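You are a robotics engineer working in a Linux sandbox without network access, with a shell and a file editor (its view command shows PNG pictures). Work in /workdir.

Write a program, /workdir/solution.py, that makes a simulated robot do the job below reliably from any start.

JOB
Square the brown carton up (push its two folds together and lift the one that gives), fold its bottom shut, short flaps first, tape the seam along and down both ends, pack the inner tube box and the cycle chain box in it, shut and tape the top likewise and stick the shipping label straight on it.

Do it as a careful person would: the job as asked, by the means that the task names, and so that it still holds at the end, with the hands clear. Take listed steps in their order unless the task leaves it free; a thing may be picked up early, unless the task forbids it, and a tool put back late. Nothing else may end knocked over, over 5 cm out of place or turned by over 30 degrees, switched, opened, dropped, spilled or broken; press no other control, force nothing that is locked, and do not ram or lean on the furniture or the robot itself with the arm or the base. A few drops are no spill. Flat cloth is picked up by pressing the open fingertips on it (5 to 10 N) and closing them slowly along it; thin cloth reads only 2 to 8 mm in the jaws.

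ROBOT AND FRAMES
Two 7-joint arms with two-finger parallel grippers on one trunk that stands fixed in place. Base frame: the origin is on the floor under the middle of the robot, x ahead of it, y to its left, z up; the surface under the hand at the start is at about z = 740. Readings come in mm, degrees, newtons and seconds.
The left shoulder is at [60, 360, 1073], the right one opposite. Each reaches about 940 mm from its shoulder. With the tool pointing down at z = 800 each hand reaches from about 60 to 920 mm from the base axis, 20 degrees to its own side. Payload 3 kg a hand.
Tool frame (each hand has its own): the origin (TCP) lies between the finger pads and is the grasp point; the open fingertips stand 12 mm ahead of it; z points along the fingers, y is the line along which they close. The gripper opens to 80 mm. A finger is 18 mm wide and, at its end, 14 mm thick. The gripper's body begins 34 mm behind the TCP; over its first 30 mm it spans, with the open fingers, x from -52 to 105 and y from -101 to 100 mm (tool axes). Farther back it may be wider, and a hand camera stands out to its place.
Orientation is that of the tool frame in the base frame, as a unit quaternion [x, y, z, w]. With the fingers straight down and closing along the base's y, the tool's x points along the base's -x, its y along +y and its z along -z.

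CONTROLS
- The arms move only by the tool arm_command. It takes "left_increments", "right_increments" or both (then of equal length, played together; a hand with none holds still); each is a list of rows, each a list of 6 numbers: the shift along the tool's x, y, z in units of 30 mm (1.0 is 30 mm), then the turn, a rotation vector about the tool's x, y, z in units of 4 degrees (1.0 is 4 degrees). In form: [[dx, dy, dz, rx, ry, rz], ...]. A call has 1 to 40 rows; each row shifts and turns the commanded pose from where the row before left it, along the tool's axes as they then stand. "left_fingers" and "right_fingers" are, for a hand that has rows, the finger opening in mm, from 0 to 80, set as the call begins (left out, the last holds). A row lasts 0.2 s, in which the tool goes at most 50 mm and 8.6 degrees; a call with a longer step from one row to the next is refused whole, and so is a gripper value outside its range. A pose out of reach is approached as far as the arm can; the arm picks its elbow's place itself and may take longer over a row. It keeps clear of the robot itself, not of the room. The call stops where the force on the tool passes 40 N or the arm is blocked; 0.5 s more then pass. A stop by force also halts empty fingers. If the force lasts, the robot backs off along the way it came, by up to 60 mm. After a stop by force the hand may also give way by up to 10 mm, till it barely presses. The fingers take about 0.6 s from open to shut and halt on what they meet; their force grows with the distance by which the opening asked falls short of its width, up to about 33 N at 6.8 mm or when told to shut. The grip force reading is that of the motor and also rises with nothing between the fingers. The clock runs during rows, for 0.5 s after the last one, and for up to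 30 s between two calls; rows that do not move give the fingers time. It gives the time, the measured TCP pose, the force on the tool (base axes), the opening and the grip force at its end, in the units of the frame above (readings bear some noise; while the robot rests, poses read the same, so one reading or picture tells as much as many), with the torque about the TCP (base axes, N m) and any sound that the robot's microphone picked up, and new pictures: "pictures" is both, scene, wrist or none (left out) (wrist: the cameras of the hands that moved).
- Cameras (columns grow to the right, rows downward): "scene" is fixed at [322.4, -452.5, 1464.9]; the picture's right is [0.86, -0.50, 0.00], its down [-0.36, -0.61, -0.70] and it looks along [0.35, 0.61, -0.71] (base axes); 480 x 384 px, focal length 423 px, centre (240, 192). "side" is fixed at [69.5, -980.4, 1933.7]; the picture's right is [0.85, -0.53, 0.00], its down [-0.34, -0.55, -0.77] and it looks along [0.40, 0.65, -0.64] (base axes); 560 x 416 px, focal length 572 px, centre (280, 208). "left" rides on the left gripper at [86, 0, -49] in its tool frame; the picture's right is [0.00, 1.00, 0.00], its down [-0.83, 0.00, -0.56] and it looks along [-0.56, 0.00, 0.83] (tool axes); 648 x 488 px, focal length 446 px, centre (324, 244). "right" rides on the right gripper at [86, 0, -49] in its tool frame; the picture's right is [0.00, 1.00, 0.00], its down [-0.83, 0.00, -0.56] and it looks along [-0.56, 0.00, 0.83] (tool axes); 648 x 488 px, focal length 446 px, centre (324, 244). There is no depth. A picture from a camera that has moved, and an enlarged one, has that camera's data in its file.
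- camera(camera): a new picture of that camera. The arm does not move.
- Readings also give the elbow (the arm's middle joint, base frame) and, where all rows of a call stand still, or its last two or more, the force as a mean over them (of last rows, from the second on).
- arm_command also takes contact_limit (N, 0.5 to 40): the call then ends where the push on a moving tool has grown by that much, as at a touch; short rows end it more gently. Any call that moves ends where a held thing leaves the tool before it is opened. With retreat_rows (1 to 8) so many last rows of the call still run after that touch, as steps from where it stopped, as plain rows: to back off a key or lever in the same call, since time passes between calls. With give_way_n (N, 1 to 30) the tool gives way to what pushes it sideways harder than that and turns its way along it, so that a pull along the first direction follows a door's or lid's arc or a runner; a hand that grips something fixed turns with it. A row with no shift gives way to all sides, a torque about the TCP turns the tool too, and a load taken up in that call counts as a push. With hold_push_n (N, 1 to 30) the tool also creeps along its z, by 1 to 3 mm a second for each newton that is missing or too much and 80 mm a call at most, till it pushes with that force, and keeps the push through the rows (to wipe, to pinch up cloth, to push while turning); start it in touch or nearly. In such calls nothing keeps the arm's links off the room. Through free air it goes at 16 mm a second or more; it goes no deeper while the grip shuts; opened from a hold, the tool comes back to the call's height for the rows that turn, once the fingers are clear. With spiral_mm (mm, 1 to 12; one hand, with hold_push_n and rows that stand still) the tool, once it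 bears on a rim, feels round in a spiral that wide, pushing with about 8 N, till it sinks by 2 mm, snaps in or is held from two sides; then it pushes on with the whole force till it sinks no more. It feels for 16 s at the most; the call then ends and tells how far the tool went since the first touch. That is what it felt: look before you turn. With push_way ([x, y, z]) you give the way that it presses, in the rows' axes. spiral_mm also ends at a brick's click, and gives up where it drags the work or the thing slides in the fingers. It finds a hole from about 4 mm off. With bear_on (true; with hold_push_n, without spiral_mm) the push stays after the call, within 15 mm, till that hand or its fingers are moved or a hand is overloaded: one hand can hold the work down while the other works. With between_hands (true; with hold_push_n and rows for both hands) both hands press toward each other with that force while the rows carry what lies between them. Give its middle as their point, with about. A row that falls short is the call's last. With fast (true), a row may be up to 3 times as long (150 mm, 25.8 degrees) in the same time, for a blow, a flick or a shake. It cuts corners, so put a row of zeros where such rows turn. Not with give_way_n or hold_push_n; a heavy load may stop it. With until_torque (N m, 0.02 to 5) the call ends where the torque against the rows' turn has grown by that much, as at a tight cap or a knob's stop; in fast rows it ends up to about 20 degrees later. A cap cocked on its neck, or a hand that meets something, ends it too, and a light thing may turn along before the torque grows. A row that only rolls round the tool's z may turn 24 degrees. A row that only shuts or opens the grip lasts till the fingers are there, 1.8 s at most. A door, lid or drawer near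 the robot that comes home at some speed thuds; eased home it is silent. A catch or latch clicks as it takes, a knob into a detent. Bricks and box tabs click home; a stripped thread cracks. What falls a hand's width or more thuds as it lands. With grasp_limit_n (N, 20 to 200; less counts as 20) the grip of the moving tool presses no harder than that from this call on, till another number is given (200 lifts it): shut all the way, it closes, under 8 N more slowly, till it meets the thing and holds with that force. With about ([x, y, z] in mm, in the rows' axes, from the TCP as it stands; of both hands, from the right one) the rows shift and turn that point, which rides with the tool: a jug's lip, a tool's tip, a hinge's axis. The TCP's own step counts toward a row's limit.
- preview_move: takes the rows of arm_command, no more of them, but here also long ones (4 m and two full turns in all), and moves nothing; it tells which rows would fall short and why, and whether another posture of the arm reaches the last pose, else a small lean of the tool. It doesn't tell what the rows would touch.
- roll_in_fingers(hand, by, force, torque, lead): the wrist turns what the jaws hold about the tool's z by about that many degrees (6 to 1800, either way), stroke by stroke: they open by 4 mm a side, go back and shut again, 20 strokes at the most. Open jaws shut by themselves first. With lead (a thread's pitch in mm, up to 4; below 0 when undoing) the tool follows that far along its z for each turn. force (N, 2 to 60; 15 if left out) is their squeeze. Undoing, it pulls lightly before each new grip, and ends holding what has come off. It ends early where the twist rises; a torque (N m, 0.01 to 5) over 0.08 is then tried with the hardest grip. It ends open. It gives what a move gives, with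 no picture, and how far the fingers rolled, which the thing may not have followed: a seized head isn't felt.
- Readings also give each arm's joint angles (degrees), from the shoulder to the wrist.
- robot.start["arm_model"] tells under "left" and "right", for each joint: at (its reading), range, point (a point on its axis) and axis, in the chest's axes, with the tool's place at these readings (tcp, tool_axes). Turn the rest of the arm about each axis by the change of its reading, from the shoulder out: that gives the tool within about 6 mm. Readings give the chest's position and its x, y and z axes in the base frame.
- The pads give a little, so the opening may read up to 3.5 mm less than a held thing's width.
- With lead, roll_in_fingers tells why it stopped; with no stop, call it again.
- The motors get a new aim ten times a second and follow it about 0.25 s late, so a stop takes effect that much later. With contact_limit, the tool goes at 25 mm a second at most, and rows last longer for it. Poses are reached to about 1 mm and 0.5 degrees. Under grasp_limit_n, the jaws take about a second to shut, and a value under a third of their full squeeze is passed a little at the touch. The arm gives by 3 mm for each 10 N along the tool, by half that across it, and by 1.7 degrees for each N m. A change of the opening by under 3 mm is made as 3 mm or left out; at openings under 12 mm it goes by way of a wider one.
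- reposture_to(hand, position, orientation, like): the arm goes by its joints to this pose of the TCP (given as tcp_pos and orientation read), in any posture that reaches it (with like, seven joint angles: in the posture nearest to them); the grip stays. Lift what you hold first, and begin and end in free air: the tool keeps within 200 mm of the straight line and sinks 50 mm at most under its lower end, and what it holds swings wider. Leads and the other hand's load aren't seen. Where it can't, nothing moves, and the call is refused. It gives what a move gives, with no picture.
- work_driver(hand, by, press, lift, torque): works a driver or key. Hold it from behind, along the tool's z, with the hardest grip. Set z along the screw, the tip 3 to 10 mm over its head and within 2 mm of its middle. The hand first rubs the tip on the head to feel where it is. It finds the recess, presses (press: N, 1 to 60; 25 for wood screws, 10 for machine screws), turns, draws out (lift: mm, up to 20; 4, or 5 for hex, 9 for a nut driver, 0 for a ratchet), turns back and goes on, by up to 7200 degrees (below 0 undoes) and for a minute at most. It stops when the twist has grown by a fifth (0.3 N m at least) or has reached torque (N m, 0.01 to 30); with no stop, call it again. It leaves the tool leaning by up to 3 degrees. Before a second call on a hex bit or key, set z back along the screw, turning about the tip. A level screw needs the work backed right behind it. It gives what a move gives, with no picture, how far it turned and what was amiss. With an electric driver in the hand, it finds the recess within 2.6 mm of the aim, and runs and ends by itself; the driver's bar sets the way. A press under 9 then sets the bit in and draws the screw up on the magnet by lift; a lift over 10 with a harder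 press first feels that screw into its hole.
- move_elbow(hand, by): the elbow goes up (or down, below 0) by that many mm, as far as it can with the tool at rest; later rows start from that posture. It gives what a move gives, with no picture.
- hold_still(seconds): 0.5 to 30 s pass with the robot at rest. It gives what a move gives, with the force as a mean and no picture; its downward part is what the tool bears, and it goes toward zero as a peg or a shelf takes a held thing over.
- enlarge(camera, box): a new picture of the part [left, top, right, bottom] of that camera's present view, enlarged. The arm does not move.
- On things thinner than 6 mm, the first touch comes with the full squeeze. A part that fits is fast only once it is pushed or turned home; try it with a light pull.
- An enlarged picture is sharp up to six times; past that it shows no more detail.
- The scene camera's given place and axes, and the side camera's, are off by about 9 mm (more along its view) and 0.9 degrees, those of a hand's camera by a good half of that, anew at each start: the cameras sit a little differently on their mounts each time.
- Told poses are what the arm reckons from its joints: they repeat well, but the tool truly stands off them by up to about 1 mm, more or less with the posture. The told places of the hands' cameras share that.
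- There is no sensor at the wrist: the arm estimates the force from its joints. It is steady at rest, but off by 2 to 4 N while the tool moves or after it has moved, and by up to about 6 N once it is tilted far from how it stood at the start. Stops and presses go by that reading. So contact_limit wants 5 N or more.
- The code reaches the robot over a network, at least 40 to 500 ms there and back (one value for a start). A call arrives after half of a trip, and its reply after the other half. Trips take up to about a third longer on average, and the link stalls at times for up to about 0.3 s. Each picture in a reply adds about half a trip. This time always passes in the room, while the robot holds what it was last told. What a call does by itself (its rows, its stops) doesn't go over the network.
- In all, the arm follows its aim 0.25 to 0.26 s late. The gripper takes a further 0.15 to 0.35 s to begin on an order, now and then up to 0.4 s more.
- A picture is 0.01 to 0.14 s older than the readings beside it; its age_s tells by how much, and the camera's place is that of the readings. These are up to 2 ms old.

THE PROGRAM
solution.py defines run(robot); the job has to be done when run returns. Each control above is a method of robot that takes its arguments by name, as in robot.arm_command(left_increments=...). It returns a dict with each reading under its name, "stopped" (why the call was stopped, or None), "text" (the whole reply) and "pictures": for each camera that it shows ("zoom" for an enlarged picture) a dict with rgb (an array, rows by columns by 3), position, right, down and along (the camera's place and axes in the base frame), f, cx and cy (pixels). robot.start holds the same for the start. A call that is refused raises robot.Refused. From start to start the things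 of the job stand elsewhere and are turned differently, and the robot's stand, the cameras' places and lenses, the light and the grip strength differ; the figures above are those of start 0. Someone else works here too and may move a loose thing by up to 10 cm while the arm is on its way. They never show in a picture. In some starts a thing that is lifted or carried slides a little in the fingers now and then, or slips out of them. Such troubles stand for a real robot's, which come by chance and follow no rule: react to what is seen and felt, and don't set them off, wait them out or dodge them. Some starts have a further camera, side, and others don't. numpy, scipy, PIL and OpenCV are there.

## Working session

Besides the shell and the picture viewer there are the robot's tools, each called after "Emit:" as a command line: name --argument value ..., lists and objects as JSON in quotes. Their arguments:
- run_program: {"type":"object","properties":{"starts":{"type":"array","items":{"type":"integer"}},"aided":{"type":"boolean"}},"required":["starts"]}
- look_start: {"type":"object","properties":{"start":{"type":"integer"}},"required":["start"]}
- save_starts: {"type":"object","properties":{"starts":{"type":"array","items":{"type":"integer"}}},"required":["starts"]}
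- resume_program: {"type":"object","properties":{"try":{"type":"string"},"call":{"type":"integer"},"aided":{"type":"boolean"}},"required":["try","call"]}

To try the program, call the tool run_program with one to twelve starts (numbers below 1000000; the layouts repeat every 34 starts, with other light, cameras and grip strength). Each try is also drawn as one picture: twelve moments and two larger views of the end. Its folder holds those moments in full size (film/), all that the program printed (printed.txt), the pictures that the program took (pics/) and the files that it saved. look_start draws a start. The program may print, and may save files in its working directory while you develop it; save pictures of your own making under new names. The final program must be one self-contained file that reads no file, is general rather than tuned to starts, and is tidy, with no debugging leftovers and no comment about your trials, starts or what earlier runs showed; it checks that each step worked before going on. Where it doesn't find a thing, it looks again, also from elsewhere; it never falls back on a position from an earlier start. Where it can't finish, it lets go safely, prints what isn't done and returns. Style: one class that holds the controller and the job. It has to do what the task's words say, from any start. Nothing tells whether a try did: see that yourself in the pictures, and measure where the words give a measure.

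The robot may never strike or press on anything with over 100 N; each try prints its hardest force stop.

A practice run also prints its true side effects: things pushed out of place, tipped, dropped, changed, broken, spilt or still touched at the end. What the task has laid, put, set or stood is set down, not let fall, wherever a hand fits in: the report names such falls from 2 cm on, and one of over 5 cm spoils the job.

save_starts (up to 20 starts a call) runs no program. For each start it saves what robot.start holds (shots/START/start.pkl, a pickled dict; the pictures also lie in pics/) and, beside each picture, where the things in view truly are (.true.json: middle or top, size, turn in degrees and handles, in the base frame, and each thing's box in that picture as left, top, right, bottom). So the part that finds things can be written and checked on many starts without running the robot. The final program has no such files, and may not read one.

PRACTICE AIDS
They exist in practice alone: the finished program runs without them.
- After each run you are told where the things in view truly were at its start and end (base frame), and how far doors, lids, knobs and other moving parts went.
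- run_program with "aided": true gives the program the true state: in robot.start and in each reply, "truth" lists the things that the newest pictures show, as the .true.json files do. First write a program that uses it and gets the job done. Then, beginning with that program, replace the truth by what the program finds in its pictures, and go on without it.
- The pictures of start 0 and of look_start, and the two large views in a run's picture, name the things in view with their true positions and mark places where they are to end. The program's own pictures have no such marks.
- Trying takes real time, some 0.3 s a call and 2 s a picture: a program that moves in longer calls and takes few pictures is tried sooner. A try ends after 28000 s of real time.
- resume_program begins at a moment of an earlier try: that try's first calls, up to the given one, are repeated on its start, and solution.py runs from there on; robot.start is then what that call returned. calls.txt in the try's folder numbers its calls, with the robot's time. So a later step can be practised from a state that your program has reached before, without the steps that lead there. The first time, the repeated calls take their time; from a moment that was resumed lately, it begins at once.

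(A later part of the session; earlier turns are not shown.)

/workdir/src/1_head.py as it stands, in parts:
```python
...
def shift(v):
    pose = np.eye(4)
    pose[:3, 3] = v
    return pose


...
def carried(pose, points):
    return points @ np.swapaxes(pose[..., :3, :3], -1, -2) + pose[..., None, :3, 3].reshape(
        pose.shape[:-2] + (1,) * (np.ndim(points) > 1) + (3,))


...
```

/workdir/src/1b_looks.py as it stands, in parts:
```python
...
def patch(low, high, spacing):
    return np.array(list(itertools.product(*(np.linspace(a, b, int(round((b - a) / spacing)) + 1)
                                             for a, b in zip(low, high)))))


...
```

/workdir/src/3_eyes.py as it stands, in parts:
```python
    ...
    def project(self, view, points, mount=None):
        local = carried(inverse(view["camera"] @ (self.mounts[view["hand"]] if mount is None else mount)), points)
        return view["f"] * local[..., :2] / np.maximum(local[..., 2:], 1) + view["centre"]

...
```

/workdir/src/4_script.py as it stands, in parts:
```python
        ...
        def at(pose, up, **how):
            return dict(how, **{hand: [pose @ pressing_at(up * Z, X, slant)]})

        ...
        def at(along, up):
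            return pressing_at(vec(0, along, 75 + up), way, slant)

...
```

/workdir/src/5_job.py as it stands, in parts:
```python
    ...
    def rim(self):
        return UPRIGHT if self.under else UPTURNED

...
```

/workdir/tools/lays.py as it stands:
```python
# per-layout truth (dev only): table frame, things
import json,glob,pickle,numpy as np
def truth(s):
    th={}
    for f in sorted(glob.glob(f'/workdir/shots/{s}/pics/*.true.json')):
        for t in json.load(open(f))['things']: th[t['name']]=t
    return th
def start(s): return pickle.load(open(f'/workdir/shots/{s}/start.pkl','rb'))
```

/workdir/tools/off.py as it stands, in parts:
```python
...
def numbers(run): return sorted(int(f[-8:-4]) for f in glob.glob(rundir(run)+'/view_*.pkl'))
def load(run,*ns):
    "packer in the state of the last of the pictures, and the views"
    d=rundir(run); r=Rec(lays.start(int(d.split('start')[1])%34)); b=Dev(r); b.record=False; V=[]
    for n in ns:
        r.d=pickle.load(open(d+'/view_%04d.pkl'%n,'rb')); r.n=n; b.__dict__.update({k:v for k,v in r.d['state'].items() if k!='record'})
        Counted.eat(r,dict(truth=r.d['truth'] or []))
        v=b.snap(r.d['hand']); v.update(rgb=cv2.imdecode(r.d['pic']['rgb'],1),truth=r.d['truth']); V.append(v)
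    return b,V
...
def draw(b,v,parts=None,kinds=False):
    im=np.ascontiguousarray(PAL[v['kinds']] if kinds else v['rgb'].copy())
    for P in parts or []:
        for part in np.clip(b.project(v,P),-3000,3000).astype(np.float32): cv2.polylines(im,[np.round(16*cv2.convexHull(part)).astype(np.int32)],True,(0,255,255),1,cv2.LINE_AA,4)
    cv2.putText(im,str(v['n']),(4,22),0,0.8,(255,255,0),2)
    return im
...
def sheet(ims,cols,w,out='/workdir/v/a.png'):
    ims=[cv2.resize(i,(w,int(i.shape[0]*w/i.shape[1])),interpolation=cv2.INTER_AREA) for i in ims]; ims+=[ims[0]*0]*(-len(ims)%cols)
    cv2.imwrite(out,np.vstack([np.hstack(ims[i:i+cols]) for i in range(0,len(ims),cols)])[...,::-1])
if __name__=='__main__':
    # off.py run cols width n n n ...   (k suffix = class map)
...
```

Emit:
run_program --starts '[29,14,24,17,3,5]' --aided true

```text
start 29: the program ran to its end; ended at 530 s after 277 calls; force stops 1, the hardest at 50 N; side effects: none; picture: runs/069_start29/film.png
truly, at the start (base frame, mm): inner tube box middle [734.0, -48.0, 764.0], turned 123.0 degrees; brown carton inside top [597.0, -268.0, 818.0], turned -105.0 degrees; cycle chain box middle [819.0, 34.0, 756.0], turned -7.0 degrees; shipping label middle [826.0, -128.0, 815.0], turned -130.0 degrees; brown carton back bottom flap middle [515.0, -401.0, 751.0], turned to 0.0 degrees (shut 90.0, open 0.0); brown carton front bottom flap middle [554.0, -256.0, 742.0], turned to 0.0 degrees (shut 90.0, open 0.0); brown carton back wall middle [596.0, -423.0, 751.0], turned to 178.0 degrees (shut 90.0, open 0.0); brown carton left bottom flap middle [567.0, -223.0, 748.0], turned to 0.0 degrees (shut 90.0, open 0.0); red tape gun middle [438.0, -555.0, 769.0], turned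 -40.0 degrees; brown carton left wall middle [644.0, -244.0, 748.0], turned to 2.0 degrees (shut 90.0, open 0.0); brown carton back top flap middle [677.0, -445.0, 751.0], turned to 0.0 degrees (shut 90.0, open 0.0); brown carton front top flap middle [716.0, -300.0, 742.0], turned to 0.0 degrees (shut 90.0, open 0.0); brown carton left top flap middle [721.0, -265.0, 748.0], turned to 0.0 degrees (shut 90.0, open 0.0); hub cone middle [299.0, -674.0, 747.0], turned -135.0 degrees
truly, at the end (base frame, mm): brown carton middle [485.0, -299.0, 742.0], turned -135.0 degrees; inner tube box middle [734.0, -48.0, 764.0], turned 123.0 degrees; brown carton inside top [457.0, -271.0, 819.0], turned -135.0 degrees; cycle chain box middle [819.0, 34.0, 756.0], turned -7.0 degrees; shipping label middle [826.0, -128.0, 815.0], turned -130.0 degrees; brown carton back top flap middle [467.0, -435.0, 849.0], turned to 0.1 degrees (shut 90.0, open 0.0); brown carton back wall middle [408.0, -375.0, 849.0], turned to 136.2 degrees (shut 90.0, open 0.0); brown carton left bottom flap middle [470.0, -202.0, 797.0], turned to -0.0 degrees (shut 90.0, open 0.0); brown carton left wall middle [526.0, -259.0, 797.0], turned to 43.8 degrees (shut 90.0, open 0.0); brown carton back bottom flap middle [349.0, -315.0, 849.0], turned to 0.1 degrees (shut 90.0, open 0.0); brown carton left top flap middle [582.0, -316.0, 797.0], turned to -0.0 degrees (shut 90.0, open 0.0); brown carton right top flap middle [423.0, -472.0, 794.0], turned to 0.0 degrees (shut 90.0, open 0.0); brown carton right wall middle [367.0, -415.0, 794.0], turned to 43.8 degrees (shut 90.0, open 0.0); brown carton right bottom flap middle [311.0, -358.0, 794.0], turned to 0.0 degrees (shut 90.0, open 0.0); brown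 carton front bottom flap middle [426.0, -239.0, 742.0], turned to -0.0 degrees (shut 90.0, open 0.0); red tape gun middle [438.0, -555.0, 769.0], turned -40.0 degrees
truly, parts that move: brown carton back bottom flap turns from 90 (shut) to 0 (open) degrees: 0 at the start, 0 to 0.1 on the way, 0.1 at the end; brown carton front bottom flap turns from 90 (shut) to 0 (open) degrees: 0 at the start, 0 to 0 on the way, -0 at the end; brown carton back wall turns from 90 (shut) to 0 (open) degrees: 178 at the start, 77.1 to 178 on the way, 136.2 at the end; brown carton left bottom flap turns from 90 (shut) to 0 (open) degrees: 0 at the start, 0 to 0 on the way, -0 at the end; brown carton left wall turns from 90 (shut) to 0 (open) degrees: 2 at the start, 2 to 102.9 on the way, 43.8 at the end; brown carton back top flap turns from 90 (shut) to 0 (open) degrees: 0 at the start, 0 to 0.1 on the way, 0.1 at the end; brown carton front top flap turns from 90 (shut) to 0 (open) degrees: 0 at the start, 0 to 0.1 on the way, 0 at the end; brown carton left top flap turns from 90 (shut) to 0 (open) degrees: 0 at the start, 0 to 0 on the way, -0 at the end
While squaring the carton, a move fell short: stopped in row 30 (right hand): the force on the tool passed its limit at 50 N (the readings are from after the stop); the c
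While squaring the carton, the arms find no way to square the carton; looking again.
While squaring the carton, the arms find no way to square the carton; looking again.
While squaring the carton, the arms find no way to square the carton; looking again.
While squaring the carton, the arms find no way to square the carton; looking again.
Not done: squaring the carton and what follows it (it failed again and again).

start 14: the program ran to its end; ended at 1164 s after 562 calls; force stops 0; side effects: none; picture: runs/069_start14/film.png
truly, at the start (base frame, mm): inner tube box middle [840.0, -84.0, 764.0], turned -131.0 degrees; brown carton inside top [708.0, -246.0, 818.0], turned -125.0 degrees; cycle chain box middle [769.0, -27.0, 756.0], turned -140.0 degrees; shipping label middle [932.0, -176.0, 815.0], turned -135.0 degrees; brown carton back bottom flap middle [586.0, -344.0, 751.0], turned to 0.0 degrees (shut 90.0, open 0.0); brown carton right bottom flap middle [570.0, -375.0, 744.0], turned to -0.0 degrees (shut 90.0, open 0.0); red tape gun middle [437.0, -555.0, 769.0], turned -40.0 degrees; brown carton back wall middle [655.0, -392.0, 751.0], turned to 178.0 degrees (shut 90.0, open 0.0); brown carton right wall middle [635.0, -421.0, 744.0], turned to 2.0 degrees (shut 90.0, open 0.0); brown carton front bottom flap middle [672.0, -221.0, 742.0], turned to 0.0 degrees (shut 90.0, open 0.0); brown carton left bottom flap middle [695.0, -194.0, 748.0], turned to 0.0 degrees (shut 90.0, open 0.0)
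truly, at the end (base frame, mm): brown carton middle [591.0, -395.0, 861.0], turned -1.0 degrees; inner tube box middle [840.0, -84.0, 764.0], turned -131.0 degrees; brown carton inside top [592.0, -318.0, 901.0], turned -1.0 degrees; cycle chain box middle [769.0, -27.0, 756.0], turned -140.0 degrees; shipping label middle [932.0, -176.0, 815.0], turned -135.0 degrees; brown carton left bottom flap middle [522.0, -319.0, 903.0], turned to 90.0 degrees (shut 90.0, open 0.0); brown carton left wall middle [484.0, -316.0, 861.0], turned to 87.4 degrees (shut 90.0, open 0.0); brown carton front bottom flap middle [592.0, -357.0, 907.0], turned to 90.1 degrees (shut 90.0, open 0.0); brown carton back bottom flap middle [599.0, -280.0, 907.0], turned to 90.3 degrees (shut 90.0, open 0.0); brown carton back wall middle [600.0, -241.0, 861.0], turned to 92.6 degrees (shut 90.0, open 0.0); brown carton right bottom flap middle [669.0, -317.0, 903.0], turned to 90.0 degrees (shut 90.0, open 0.0); brown carton left top flap middle [484.0, -316.0, 782.0], turned to -0.0 degrees (shut 90.0, open 0.0); red tape gun middle [450.0, -560.0, 769.0], turned -41.0 degrees; brown carton front top flap middle [591.0, -394.0, 778.0], turned to 1.2 degrees (shut 90.0, open 0.0)
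truly, parts that move: brown carton back bottom flap turns from 90 (shut) to 0 (open) degrees: 0 at the start, -2 to 90.3 on the way, 90.3 at the end; brown carton right bottom flap turns from 90 (shut) to 0 (open) degrees: -0 at the start, -0 to 115.7 on the way, 90 at the end; brown carton back wall turns from 90 (shut) to 0 (open) degrees: 178 at the start, 45 to 178 on the way, 92.6 at the end; brown carton right wall turns from 90 (shut) to 0 (open) degrees: 2 at the start, 2 to 135 on the way, 87.4 at the end; brown carton front bottom flap turns from 90 (shut) to 0 (open) degrees: 0 at the start, -1.2 to 90.3 on the way, 90.1 at the end; brown carton left bottom flap turns from 90 (shut) to 0 (open) degrees: 0 at the start, 0 to 115.5 on the way, 90 at the end; brown carton left wall turns from 90 (shut) to 0 (open) degrees: 2 at the start, 2 to 135 on the way, 87.4 at the end; brown carton right top flap turns from 90 (shut) to 0 (open) degrees: -0 at the start, -0 to -0 on the way, 0 at the end
While inspecting the bottom's tape, a stretch of the seam or of an end is bare; looking again.
While inspecting the bottom's tape, a stretch of the seam or of an end is bare; looking again.
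While inspecting the bottom's tape, a stretch of the seam or of an end is bare; looking again.
While inspecting the bottom's tape, a stretch of the seam or of an end is bare; looking again.
While inspecting the bottom's tape, a stretch of the seam or of an end is bare; looking again.
Not done: taping the bottom and what follows it (it failed again and again).

start 24: the program ran to its end; ended at 99 s after 64 calls; force stops 0; side effects: none; picture: runs/069_start24/film.png
truly, at the start (base frame, mm): brown carton middle [588.0, -319.0, 742.0], turned -58.0 degrees; inner tube box middle [739.0, -170.0, 764.0], turned -140.0 degrees; brown carton inside top [554.0, -340.0, 818.0], turned -58.0 degrees; cycle chain box middle [738.0, -43.0, 756.0], turned 21.0 degrees; shipping label middle [821.0, -228.0, 815.0], turned -141.0 degrees; brown carton left bottom flap middle [501.0, -331.0, 748.0], turned to 0.0 degrees (shut 90.0, open 0.0); brown carton front bottom flap middle [516.0, -363.0, 742.0], turned to 0.0 degrees (shut 90.0, open 0.0); brown carton left wall middle [569.0, -289.0, 748.0], turned to 2.0 degrees (shut 90.0, open 0.0); brown carton back bottom flap middle [596.0, -490.0, 751.0], turned to 0.0 degrees (shut 90.0, open 0.0); brown carton left top flap middle [637.0, -247.0, 748.0], turned to 0.0 degrees (shut 90.0, open 0.0); red tape gun middle [367.0, -625.0, 769.0], turned -40.0 degrees; brown carton right bottom flap middle [618.0, -518.0, 744.0], turned to -0.0 degrees (shut 90.0, open 0.0); brown carton back wall middle [667.0, -446.0, 751.0], turned to 178.0 degrees (shut 90.0, open 0.0); brown carton front top flap middle [659.0, -275.0, 742.0], turned to 0.0 degrees (shut 90.0, open 0.0); brown carton back top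 flap middle [738.0, -402.0, 751.0], turned to 0.0 degrees (shut 90.0, open 0.0); label feeder middle [838.0, -248.0, 777.0], turned -141.0 degrees
truly, at the end (base frame, mm): brown carton middle [588.0, -319.0, 742.0], turned -58.0 degrees; inner tube box middle [739.0, -170.0, 764.0], turned -140.0 degrees; brown carton inside top [554.0, -340.0, 818.0], turned -58.0 degrees; cycle chain box middle [738.0, -43.0, 756.0], turned 21.0 degrees; shipping label middle [821.0, -228.0, 815.0], turned -141.0 degrees; brown carton left top flap middle [637.0, -247.0, 748.0], turned to 0.0 degrees (shut 90.0, open 0.0); brown carton left wall middle [569.0, -289.0, 748.0], turned to 2.0 degrees (shut 90.0, open 0.0); brown carton front top flap middle [659.0, -275.0, 742.0], turned to 0.0 degrees (shut 90.0, open 0.0); brown carton left bottom flap middle [501.0, -331.0, 748.0], turned to 0.0 degrees (shut 90.0, open 0.0); brown carton front bottom flap middle [516.0, -363.0, 742.0], turned to 0.0 degrees (shut 90.0, open 0.0); brown carton back bottom flap middle [596.0, -490.0, 751.0], turned to 0.0 degrees (shut 90.0, open 0.0); red tape gun middle [367.0, -625.0, 769.0], turned -40.0 degrees; label feeder middle [838.0, -248.0, 777.0], turned -141.0 degrees; brown carton right bottom flap middle [618.0, -518.0, 744.0], turned to -0.0 degrees (shut 90.0, open 0.0)
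truly, parts that move: brown carton left bottom flap turns from 90 (shut) to 0 (open) degrees: 0 at the start, 0 to 0 on the way, 0 at the end; brown carton front bottom flap turns from 90 (shut) to 0 (open) degrees: 0 at the start, 0 to 0 on the way, 0 at the end; brown carton left wall turns from 90 (shut) to 0 (open) degrees: 2 at the start, 2 to 2 on the way, 2 at the end; brown carton back bottom flap turns from 90 (shut) to 0 (open) degrees: 0 at the start, 0 to 0 on the way, 0 at the end; brown carton left top flap turns from 90 (shut) to 0 (open) degrees: 0 at the start, 0 to 0 on the way, 0 at the end; brown carton right bottom flap turns from 90 (shut) to 0 (open) degrees: -0 at the start, -0 to -0 on the way, -0 at the end; brown carton back wall turns from 90 (shut) to 0 (open) degrees: 178 at the start, 178 to 178 on the way, 178 at the end; brown carton front top flap turns from 90 (shut) to 0 (open) degrees: 0 at the start, 0 to 0 on the way, 0 at the end
Not done: finding the things and what follows it (the survey does not find the cycle chain box).

start 17: the program ran to its end; ended at 200 s after 87 calls; force stops 0; side effects: none; picture: runs/069_start17/film.png
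truly, at the start (base frame, mm): brown carton middle [591.0, 168.0, 742.0], turned -86.0 degrees; inner tube box middle [437.0, 460.0, 764.0], turned 1.0 degrees; brown carton inside top [551.0, 165.0, 818.0], turned -86.0 degrees; cycle chain box middle [408.0, 349.0, 756.0], turned -47.0 degrees; shipping label middle [564.0, 443.0, 815.0], turned -84.0 degrees; brown carton back top flap middle [685.0, 24.0, 751.0], turned to 0.0 degrees (shut 90.0, open 0.0); brown carton right top flap middle [684.0, -11.0, 744.0], turned to -0.0 degrees (shut 90.0, open 0.0); brown carton back wall middle [601.0, 18.0, 751.0], turned to 178.0 degrees (shut 90.0, open 0.0); brown carton right wall middle [604.0, -17.0, 744.0], turned to 2.0 degrees (shut 90.0, open 0.0); brown carton back bottom flap middle [518.0, 12.0, 751.0], turned to 0.0 degrees (shut 90.0, open 0.0); brown carton right bottom flap middle [524.0, -23.0, 744.0], turned to -0.0 degrees (shut 90.0, open 0.0); brown carton front top flap middle [674.0, 174.0, 742.0], turned to 0.0 degrees (shut 90.0, open 0.0); red tape gun middle [552.0, -233.0, 769.0], turned 5.0 degrees; carton leaflet middle [904.0, 144.0, 873.0], turned -96.0 degrees; brown carton left top flap middle [668.0, 208.0, 748.0], turned to 0.0 degrees (shut 90.0, open 0.0); brown carton left wall middle [588.0, 203.0, 748.0], turned to 2.0 degrees (shut 90.0, open 0.0)
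truly, at the end (base frame, mm): brown carton middle [449.0, -11.0, 742.0], turned -145.0 degrees; inner tube box middle [437.0, 460.0, 764.0], turned 1.0 degrees; brown carton inside top [427.0, 22.0, 818.0], turned -145.0 degrees; cycle chain box middle [408.0, 349.0, 756.0], turned -47.0 degrees; shipping label middle [564.0, 443.0, 815.0], turned -84.0 degrees; brown carton back wall middle [437.0, -19.0, 895.0], turned to 96.0 degrees (shut 90.0, open 0.0); brown carton back bottom flap middle [389.0, 50.0, 895.0], turned to 0.1 degrees (shut 90.0, open 0.0); brown carton back top flap middle [484.0, -88.0, 895.0], turned to 0.0 degrees (shut 90.0, open 0.0)
truly, parts that move: brown carton back top flap turns from 90 (shut) to 0 (open) degrees: 0 at the start, 0 to 0 on the way, 0 at the end; brown carton right top flap turns from 90 (shut) to 0 (open) degrees: -0 at the start, -0 to -0 on the way, 0 at the end; brown carton back wall turns from 90 (shut) to 0 (open) degrees: 178 at the start, 45 to 178 on the way, 96 at the end; brown carton right wall turns from 90 (shut) to 0 (open) degrees: 2 at the start, 2 to 135 on the way, 84 at the end; brown carton back bottom flap turns from 90 (shut) to 0 (open) degrees: 0 at the start, 0 to 0.1 on the way, 0.1 at the end; brown carton right bottom flap turns from 90 (shut) to 0 (open) degrees: -0 at the start, -0 to -0 on the way, 0 at the end; brown carton front top flap turns from 90 (shut) to 0 (open) degrees: 0 at the start, 0 to 0.3 on the way, 0.3 at the end; brown carton left top flap turns from 90 (shut) to 0 (open) degrees: 0 at the start, 0 to 0 on the way, 0 at the end
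Not done: squaring the carton and what follows it (the carton is not made out).

start 3: the program ran to its end; ended at 100 s after 63 calls; force stops 0; side effects: none; picture: runs/069_start3/film.png
truly, at the start (base frame, mm): brown carton middle [518.0, 163.0, 742.0], turned -66.0 degrees; inner tube box middle [551.0, 414.0, 764.0], turned 27.0 degrees; brown carton inside top [482.0, 147.0, 818.0], turned -66.0 degrees; cycle chain box middle [738.0, 280.0, 756.0], turned -41.0 degrees; shipping label middle [730.0, 456.0, 815.0], turned -110.0 degrees; brown carton back bottom flap middle [501.0, -8.0, 751.0], turned to 0.0 degrees (shut 90.0, open 0.0); brown carton right bottom flap middle [519.0, -38.0, 744.0], turned to -0.0 degrees (shut 90.0, open 0.0); brown carton back wall middle [578.0, 26.0, 751.0], turned to 178.0 degrees (shut 90.0, open 0.0); brown carton right wall middle [592.0, -6.0, 744.0], turned to 2.0 degrees (shut 90.0, open 0.0); brown carton front bottom flap middle [441.0, 130.0, 742.0], turned to 0.0 degrees (shut 90.0, open 0.0); brown carton left bottom flap middle [431.0, 163.0, 748.0], turned to 0.0 degrees (shut 90.0, open 0.0); brown carton back top flap middle [655.0, 60.0, 751.0], turned to 0.0 degrees (shut 90.0, open 0.0); brown carton left wall middle [504.0, 196.0, 748.0], turned to 2.0 degrees (shut 90.0, open 0.0); brown carton right top flap middle [665.0, 26.0, 744.0], turned to -0.0 degrees (shut 90.0, open 0.0); label feeder middle [754.0, 447.0, 777.0], turned -110.0 degrees; brown carton left top flap middle [577.0, 228.0, 748.0], turned to 0.0 degrees (shut 90.0, open 0.0)
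truly, at the end (base frame, mm): brown carton middle [518.0, 163.0, 742.0], turned -66.0 degrees; inner tube box middle [551.0, 414.0, 764.0], turned 27.0 degrees; brown carton inside top [482.0, 147.0, 818.0], turned -66.0 degrees; cycle chain box middle [738.0, 280.0, 756.0], turned -41.0 degrees; shipping label middle [730.0, 456.0, 815.0], turned -110.0 degrees; brown carton back bottom flap middle [501.0, -8.0, 751.0], turned to 0.0 degrees (shut 90.0, open 0.0); brown carton back wall middle [578.0, 26.0, 751.0], turned to 178.0 degrees (shut 90.0, open 0.0); brown carton right bottom flap middle [519.0, -38.0, 744.0], turned to -0.0 degrees (shut 90.0, open 0.0); label feeder middle [754.0, 447.0, 777.0], turned -110.0 degrees; brown carton right wall middle [592.0, -6.0, 744.0], turned to 2.0 degrees (shut 90.0, open 0.0); brown carton left top flap middle [577.0, 228.0, 748.0], turned to 0.0 degrees (shut 90.0, open 0.0); brown carton front bottom flap middle [441.0, 130.0, 742.0], turned to 0.0 degrees (shut 90.0, open 0.0); brown carton left bottom flap middle [431.0, 163.0, 748.0], turned to 0.0 degrees (shut 90.0, open 0.0); brown carton left wall middle [504.0, 196.0, 748.0], turned to 2.0 degrees (shut 90.0, open 0.0); brown carton back top flap middle [655.0, 60.0, 751.0], turned to 0.0 degrees (shut 90.0, open 0.0); brown carton right top flap middle [665.0, 26.0, 744.0], turned to -0.0 degrees (shut 90.0, open 0.0)
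truly, parts that move: brown carton back bottom flap turns from 90 (shut) to 0 (open) degrees: 0 at the start, 0 to 0 on the way, 0 at the end; brown carton right bottom flap turns from 90 (shut) to 0 (open) degrees: -0 at the start, -0 to -0 on the way, -0 at the end; brown carton back wall turns from 90 (shut) to 0 (open) degrees: 178 at the start, 178 to 178 on the way, 178 at the end; brown carton right wall turns from 90 (shut) to 0 (open) degrees: 2 at the start, 2 to 2 on the way, 2 at the end; brown carton front bottom flap turns from 90 (shut) to 0 (open) degrees: 0 at the start, 0 to 0 on the way, 0 at the end; brown carton left bottom flap turns from 90 (shut) to 0 (open) degrees: 0 at the start, 0 to 0 on the way, 0 at the end; brown carton back top flap turns from 90 (shut) to 0 (open) degrees: 0 at the start, 0 to 0 on the way, 0 at the end; brown carton left wall turns from 90 (shut) to 0 (open) degrees: 2 at the start, 2 to 2 on the way, 2 at the end
Not done: finding the things and what follows it (the survey does not find the cycle chain box).

start 5: the program ran to its end; ended at 1064 s after 524 calls; force stops 0; side effects: none; picture: runs/069_start5/film.png
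truly, at the start (base frame, mm): brown carton middle [590.0, 165.0, 742.0], turned -83.0 degrees; inner tube box middle [473.0, 398.0, 764.0], turned -158.0 degrees; brown carton inside top [550.0, 160.0, 818.0], turned -83.0 degrees; cycle chain box middle [445.0, 517.0, 756.0], turned -148.0 degrees; shipping label middle [708.0, 399.0, 815.0], turned -94.0 degrees; brown carton back bottom flap middle [525.0, 6.0, 751.0], turned to 0.0 degrees (shut 90.0, open 0.0); brown carton right bottom flap middle [533.0, -28.0, 744.0], turned to -0.0 degrees (shut 90.0, open 0.0); brown carton front bottom flap middle [506.0, 155.0, 742.0], turned to 0.0 degrees (shut 90.0, open 0.0); brown carton left bottom flap middle [506.0, 190.0, 748.0], turned to 0.0 degrees (shut 90.0, open 0.0); brown carton back wall middle [608.0, 16.0, 751.0], turned to 178.0 degrees (shut 90.0, open 0.0); brown carton left wall middle [585.0, 200.0, 748.0], turned to 2.0 degrees (shut 90.0, open 0.0); label feeder middle [734.0, 398.0, 777.0], turned -94.0 degrees; brown carton back top flap middle [691.0, 27.0, 751.0], turned to 0.0 degrees (shut 90.0, open 0.0); red tape gun middle [602.0, -183.0, 769.0], turned 5.0 degrees; brown carton front top flap middle [673.0, 175.0, 742.0], turned to 0.0 degrees (shut 90.0, open 0.0); brown carton left top flap middle [665.0, 210.0, 748.0], turned to 0.0 degrees (shut 90.0, open 0.0)
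truly, at the end (base frame, mm): brown carton middle [582.0, 136.0, 861.0], turned 172.0 degrees; inner tube box middle [473.0, 398.0, 764.0], turned -158.0 degrees; brown carton inside top [572.0, 60.0, 901.0], turned 172.0 degrees; cycle chain box middle [445.0, 517.0, 756.0], turned -148.0 degrees; shipping label middle [708.0, 399.0, 815.0], turned -94.0 degrees; brown carton front bottom flap middle [577.0, 98.0, 907.0], turned to 90.3 degrees (shut 90.0, open 0.0); brown carton back bottom flap middle [572.0, 21.0, 907.0], turned to 90.3 degrees (shut 90.0, open 0.0); brown carton right bottom flap middle [502.0, 70.0, 903.0], turned to 90.0 degrees (shut 90.0, open 0.0); brown carton back wall middle [567.0, -17.0, 861.0], turned to 87.9 degrees (shut 90.0, open 0.0); brown carton left bottom flap middle [648.0, 48.0, 903.0], turned to 90.0 degrees (shut 90.0, open 0.0); brown carton right wall middle [464.0, 74.0, 861.0], turned to 92.1 degrees (shut 90.0, open 0.0); brown carton left wall middle [686.0, 45.0, 861.0], turned to 92.1 degrees (shut 90.0, open 0.0); brown carton front top flap middle [582.0, 135.0, 778.0], turned to 1.2 degrees (shut 90.0, open 0.0); label feeder middle [734.0, 398.0, 777.0], turned -94.0 degrees; brown carton back top flap middle [567.0, -17.0, 778.0], turned to 0.8 degrees (shut 90.0, open 0.0); red tape gun middle [611.0, -184.0, 769.0], turned 8.0 degrees
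truly, parts that move: brown carton back bottom flap turns from 90 (shut) to 0 (open) degrees: 0 at the start, -2 to 90.3 on the way, 90.3 at the end; brown carton right bottom flap turns from 90 (shut) to 0 (open) degrees: -0 at the start, -0 to 115.3 on the way, 90 at the end; brown carton front bottom flap turns from 90 (shut) to 0 (open) degrees: 0 at the start, -0.2 to 90.3 on the way, 90.3 at the end; brown carton left bottom flap turns from 90 (shut) to 0 (open) degrees: 0 at the start, 0 to 116.1 on the way, 90 at the end; brown carton back wall turns from 90 (shut) to 0 (open) degrees: 178 at the start, 45 to 178 on the way, 87.9 at the end; brown carton left wall turns from 90 (shut) to 0 (open) degrees: 2 at the start, 2 to 135 on the way, 92.1 at the end; brown carton back top flap turns from 90 (shut) to 0 (open) degrees: 0 at the start, 0 to 1.9 on the way, 0.8 at the end; brown carton front top flap turns from 90 (shut) to 0 (open) degrees: 0 at the start, 0 to 1.9 on the way, 1.2 at the end
While inspecting the bottom's tape, a stretch of the seam or of an end is bare; looking again.
While inspecting the bottom's tape, a stretch of the seam or of an end is bare; looking again.
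While inspecting the bottom's tape, a stretch of the seam or of an end is bare; looking again.
While inspecting the bottom's tape, a stretch of the seam or of an end is bare; looking again.
While inspecting the bottom's tape, a stretch of the seam or of an end is bare; looking again.
Not done: taping the bottom and what follows it (it failed again and again).
```

```bash
cd /workdir && for s in 24 3 17; do echo "--- $s"; cut -c1-330 runs/069_start$s/log.txt; done; echo --- 29;  cut -c1-250 runs/069_start29/log.txt | head -32; for s in 14 5; do echo "--- $s"; grep -A1 -E "== (inspect|taping)" runs/069_start$s/log.txt | grep -v "^==\|^--" | cut -c1-250; done
```

```text
--- 24
<inner [0.6 2.1] 2.3><cycle chain box?><label [-0.8  0. ] 0.6><tape  [-2.2  4.8] 0.8> 0.00 0.00 0.00 0.00 0.00 0.00 0.00 0.00 0.00 0.00 0.00 0.00<inner [0.8 2. ] 2.2><cycle chain box?> 0.00 0.00 0.00 0.00 0.00 0.00 0.00 0.00 0.00 0.00 0.00 0.00<label [-0.6 -2.9] 1.5><tape  [3.7 9.9] 1.5> 0.00 0.00 0.00 0.00 0.00 0.00 0.00 0.00 0
--- 3
<inner [-0.6  2.3] -0.1><cycle chain box?> 0.00 0.00<label [-3.   0.2] 5.0><inner [0.1 2.5] 0.2><cycle chain box?> 0.00 0.00<label [-2.1  0.6] 3.6><inner [-0.6  2. ] -0.3><cycle chain box?> 0.00 0.00<label [-3.4  2.9] 1.2>Not done: finding the things and what follows it (the survey does not find the cycle chain box).
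--- 17
<inner [ 8.9 11.6] -6.5><cycle [-17.7   9.3] -1.1><label [836.  384.4] -98.5><tape  [-3.3 11.1] 1.5>
    C q0.25 on its side (591,105|-88.2) sh 4 [0 0 0 0]  err [  6.7 -11.5  -3. ] rw=2 #19
 0.00 0.00 0.00 0.00 0.00 0.00 0.00 0.00 0.00 0.00<inner [-5.   3.7] 1.0><cycle [-4.3 -0.6] 0.2> 0.00 0.00 0.00 0.00 0.00 0.00 0.00 0.00 0.00 0.00 0.00 0.00<label [-6.7 -1.7] -0.4><tape  [ 1.3 -4. ] 1.0>
    C q0.98 on its side (596,93|-85.6) sh 4 [0 3 0 0]  err [-0.1  0.3 -2.3] lw=2 rw=2 #35
== squaring the carton #35 t56 cpu20
  slide the carton: 28/296 score 11 #38 {180/181}{75/99}
    C q0.96 on its side (536,51|-145.7) sh 4 [ 0  4 -1  0]  err [ 1.  -0.9 -2.8] lw=2 rw=2 #53
== squaring the carton #53 t116 cpu52
  square the carton: 0/1 score 19 #57 {135/163}{138/141}
    C q0.65 on its side (441,-15|-145.0) sh 87 [-1  4 -1  1]  err [ 1.6  0.3 -0.2] lw=84 rw=84 #75

    C q0.65 on its side (441,-15|-145.0) sh 87 [-1  4  0  1]  err [ 1.5  0.2 -0.1] lw=84 rw=84 #75

    C q0.63 on its side (441,-16|-145.0) sh 87 [-1  4  0  0]  err [ 1.5  1.3 -0.2] lw=84 rw=84 #81

    C q0.41 on its side (439,-20|125.3) sh 98 [ 1  3 -1  0]  err [3.6 4.9 0.6] lw=84 rw=84 #81

    C q0.73 on its side (442,-16|-145.1) sh 87 [-1  4 -1  0]  err [0.7 1.1 0.1]  #87

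    C q0.43 on its side (441,-19|125.1) sh 97 [ 0  4 -1  0]  err [1.8 3.9 0.5]  #87
Not done: squaring the carton and what follows it (the carton is not made out).
--- 29
<inner [-0.3  0.6] 0.1> 0.00 0.00 0.00 0.00<cycle [-2.1 -0.5] 1.7><label [-0.  -0.7] 1.0><tape  [0.  1.2] 0.9>
    C q0.97 on its side (615,-351|-105.2) sh -1 [2 3 0 1]  err [ 0.2  0.6 -3.4]  #20
 0.00 0.00 0.00 0.00<inner [-0.9 -4. ] 0.1><cycle chain box?><label [-1.5  2.5] 0.2><tape  [-0.4 -0.2] 0.6>
    C q0.96 on its side (616,-351|-105.3) sh 1 [ 1  3 -1  0]  err [-0.4  0.9  1.1] lw=2 rw=2 #35
== squaring the carton #35 t52 cpu18
  slide the carton: 29/296 score 14 #43 {87/96}{55/119}
    C q0.96 on its side (518,-270|-135.6) sh 0 [ 2  2 -1  1]  err [-0.8  2.5  2.6] lw=2 #59
== squaring the carton #59 t124 cpu40
  square the carton: 0/1 score 5 #62 {151/177}{114/157}   !stop #70 L [ 560 -229  769] F[ 1  3 -3] o40 R [ 380 -407  904] F[ 0 -2  1] o40
While squaring the carton, a move fell short: stopped in row 30 (right hand): the force on the tool passed its limit at 50 N (the readings are from after the stop); the commanded pose is now the measured one; looking again.

    C q0.32 on its side (426,-350|42.3) sh 0 [ 2  3 -1  1]  err [20.2 12.6 51.5] lw=44 rw=44 #80

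    C q0.92 on its side (444,-339|-135.6) sh 44 [ 0  1 -1  1]  err [ 2.7  1.9 -0. ] lw=44 rw=44 #80
== squaring the carton #80 t181 cpu59
  FAILED square the carton [-0.3]
    left: | arm 19 q4 19@12/29 own 145@12 miss 0
    right: tape gun 4@4 | arm -0 q4 0@24/29 own 84@28 miss 2
    pair 99 (np.int64(0), np.int64(16), np.int64(16))
While squaring the carton, the arms find no way to square the carton; looking again.

    C q0.88 on its side (446,-338|-135.6) sh 44 [ 0  1 -1  1]  err [ 1.   1.4 -0.1] lw=44 rw=44 #130
== squaring the carton #130 t272 cpu71
  FAILED square the carton [-0.9]
    left: | arm 19 q4 19@12/29 own 145@12 miss 0
    right: tape gun 4@3 | arm 0 q4 0@24/29 own 85@28 miss 0
    pair 99 (np.int64(0), np.int64(16), np.int64(16))
While squaring the carton, the arms find no way to square the carton; looking again.

    C q0.87 on its side (445,-338|-135.7) sh 44 [ 0  1 -1  1]  err [ 1.   0.9 -0.2] lw=44 rw=44 #179
== squaring the carton #179 t357 cpu82
  FAILED square the carton [-1.]
--- 14
  turn the carton: 2/6 score 19 #146 {106/107}{134/134}
<tape  [ 3.6 -0.3] -0.3>  take the tape gun: 0/1 score 18 #182 {105/129}  tape the seam: 7/9 score 10 #194 {258/278}[l 17>17 +0mm][r 4>5 +5mm][r 2>9 +3mm][l 18>23 +3mm][r 4>4 +0mm]  put the tape gun back: 0/1 score 18 #222 {125/133}
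 -0.01While inspecting the bottom's tape, a stretch of the seam or of an end is bare; looking again.
<tape  [3.  1.2] -0.1>  take the tape gun: 0/1 score 18 #258 {104/131}  tape the seam: 7/9 score 11 #270 {267/300}[l 18>18 +0mm][r 2>4 +7mm][r 1>9 +7mm][l 17>21 +3mm][r 0>1 +7mm]  put the tape gun back: 0/1 score 18 #302 {125/133}
 0.00While inspecting the bottom's tape, a stretch of the seam or of an end is bare; looking again.
<tape  [2.6 0.4] -0.3>  take the tape gun: 0/1 score 18 #337 {103/132}  tape the seam: 7/9 score 13 #350 {272/307}[l 16>20 +2mm][r 3>6 +4mm][r 4>11 +3mm][l 19>22 +2mm][r 2>4 +2mm]  put the tape gun back: 0/1 score 18 #378 {130/133}
 0.07While inspecting the bottom's tape, a stretch of the seam or of an end is bare; looking again.
<tape  [ 1.  -0.7] -0.7>  take the tape gun: 0/1 score 18 #416 {119/132}  tape the seam: 7/9 score 12 #429 {189/229}[l 16>18 +2mm][r 6>6 +0mm][r -0>9 +6mm][l 16>20 +4mm][r 5>5 +0mm]  put the tape gun back: 0/1 score 18 #455 {133/133}
 0.05While inspecting the bottom's tape, a stretch of the seam or of an end is bare; looking again.
<tape  [3. 0.] -0.3>  take the tape gun: 0/1 score 18 #490 {104/131}  tape the seam: 7/9 score 12 #503 {186/213}[l 16>19 +2mm][r 3>2 +7mm][r -2>10 +7mm][l 22>22 +0mm][r -0>1 +7mm]  put the tape gun back: 0/1 score 18 #535 {129/133}
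 0.05While inspecting the bottom's tape, a stretch of the seam or of an end is bare; looking again.
Not done: taping the bottom and what follows it (it failed again and again).
--- 5
  turn the carton: 1/18 score 20 #169 {100/100}{130/130}
<tape  [-0.5  0.2] 0.8>  take the tape gun: 0/1 score 20 #197 {116/139}  tape the seam: 0/9 score 19 #206 {299/323}[l 16>20 +2mm][r 6>6 +0mm][r 2>9 +5mm][l 28>24 -2mm][r 8>8 +0mm]  put the tape gun back: 0/1 score 19 #232 {132/138}
 -0.03While inspecting the bottom's tape, a stretch of the seam or of an end is bare; looking again.
<tape  [ 2.8 -0.1] 0.5>  take the tape gun: 0/1 score 19 #266 {98/141}  tape the seam: 0/9 score 19 #276 {174/213}[l 16>20 +2mm][r 7>7 +0mm][r 0>5 +7mm][l 27>27 +0mm][r 4>4 +0mm]  put the tape gun back: 0/1 score 19 #301 {102/140}
 -0.03While inspecting the bottom's tape, a stretch of the seam or of an end is bare; looking again.
<tape  [-0.3 -2.4] 0.7>  take the tape gun: 0/1 score 20 #333 {120/139}  tape the seam: 0/9 score 19 #343 {191/239}[l 16>19 +2mm][r 7>7 +0mm][r 2>8 +4mm][l 29>25 -2mm][r 9>6 -1mm]  put the tape gun back: 0/1 score 19 #369 {124/135}
 -0.03While inspecting the bottom's tape, a stretch of the seam or of an end is bare; looking again.
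<tape  [1.6 0.8] 2.1>  take the tape gun: 0/1 score 19 #401 {108/140}  tape the seam: 0/9 score 19 #411 {156/192}[l 16>19 +2mm][r 9>9 +0mm][r 2>10 +3mm][l 27>27 +0mm][r 6>6 +0mm]  put the tape gun back: 0/1 score 19 #435 {126/138}
 -0.02While inspecting the bottom's tape, a stretch of the seam or of an end is bare; looking again.
<tape  [-0.7 -0.1] 1.1>  take the tape gun: 0/1 score 20 #469 {128/140}  tape the seam: 0/9 score 19 #478 {195/239}[l 16>18 +2mm][r 8>8 +0mm][r 0>10 +5mm][l 27>27 +0mm][r 6>6 +0mm]  put the tape gun back: 0/1 score 19 #503 {126/137}
 -0.03While inspecting the bottom's tape, a stretch of the seam or of an end is bare; looking again.
Not done: taping the bottom and what follows it (it failed again and again).
```

```bash
cd /workdir && ls runs/069_start14/view_02* runs/069_start5/view_02* | xargs -n1 basename | tr '\n' ' '; cat > /tmp/a.py <<'E'
import sys; sys.argv=['x']
exec(open('/workdir/tools/off.py').read().split("if __name__")[0])
ims=[]
for run,lo,hi in (('069_start14',228,245),('069_start5',238,252)):
    for n in [n for n in numbers(run) if lo<n<hi][:3]:
        b,V=load(run,n); im=draw(b,V[0]); top=b.at['carton']@shift((b.rim()+6)*Z)
        for p in b.project(V[0],carried(top,patch((-56,0,0),(56,0,0),4))): cv2.circle(im,tuple(map(int,p)),1,(0,255,255),-1)
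        ims.append(im)
sheet(ims,3,430)
E
python3 /tmp/a.py
```

```text
view_0228.pkl view_0232.pkl view_0234.pkl view_0240.pkl view_0245.pkl view_0247.pkl view_0251.pkl view_0253.pkl view_0260.pkl view_0272.pkl view_0208.pkl view_0238.pkl view_0243.pkl view_0245.pkl view_0251.pkl view_0255.pkl view_0257.pkl view_0261.pkl view_0263.pkl view_0268.pkl view_0278.pkl 
```

View /workdir/v/a.png

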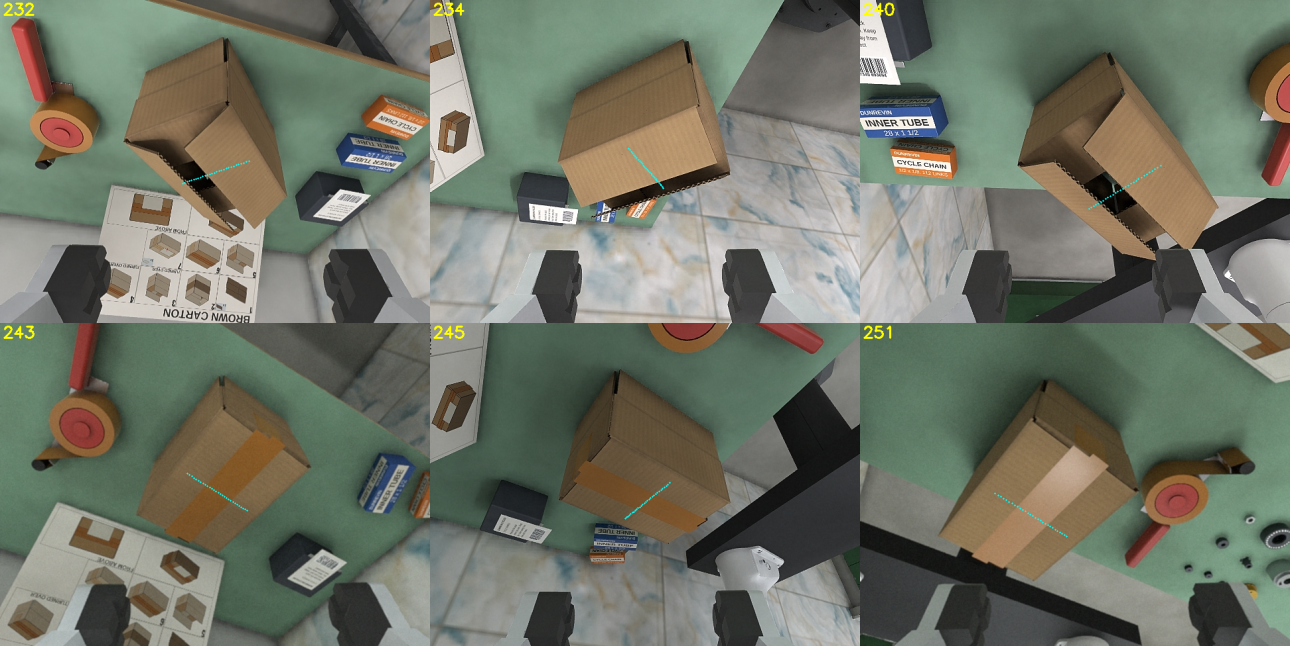

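```bash
cd /workdir && ls runs/069_start14/view_0[3-5]* | xargs -n1 basename | tr -d 'view_.pkl' | tr '\n' ' '; cat > /tmp/a.py <<'E'
import sys; sys.argv=['x']
exec(open('/workdir/tools/off.py').read().split("if __name__")[0])
ims=[]
run='069_start14'
for lo in (302,378,455,535):
    for n in [n for n in numbers(run) if lo+7<n][:3]:
        b,V=load(run,n); im=draw(b,V[0]); ims.append(im)
sheet(ims,4,330)
E
python3 /tmp/a.py; grep -n "^ *\(19[4-9]\|2[01][0-9]\|22[0-2]\) " runs/069_start14/calls.txt | cut -c1-60 | tr '\n' ';'
```

```text
0308 0312 0314 0320 0325 0327 0331 0333 0339 0352 0384 0388 0390 0396 0403 0405 0409 0411 0418 0431 0461 0465 0467 0473 0478 0480 0484 0486 0492 0505 0541 0545 0547 0553 0560 0562 194:194 443.9 s arm_command;195:195 444.8 s arm_command;196:196 445.6 s arm_command;197:197 446.5 s arm_command;198:198 447.4 s arm_command;199:199 449.8 s arm_command;200:200 452.6 s arm_command;201:201 454.0 s arm_command;202:202 454.9 s arm_command;203:203 456.9 s arm_command;204:204 461.9 s arm_command;205:205 470.6 s arm_command;206:206 473.2 s arm_command;207:207 476.5 s arm_command;208:208 478.3 s arm_command;209:209 479.2 s arm_command;210:210 483.6 s arm_command;211:211 485.2 s arm_command;212:212 487.7 s arm_command;213:213 491.2 s arm_command;214:214 495.0 s arm_command;215:215 498.4 s reposture_to;216:216 500.4 s reposture_to;217:217 503.1 s arm_command;218:218 504.8 s arm_command;219:219 507.2 s arm_command;220:220 509.1 s arm_command;221:221 510.2 s hold_still;222:222 510.4 s camera;
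```

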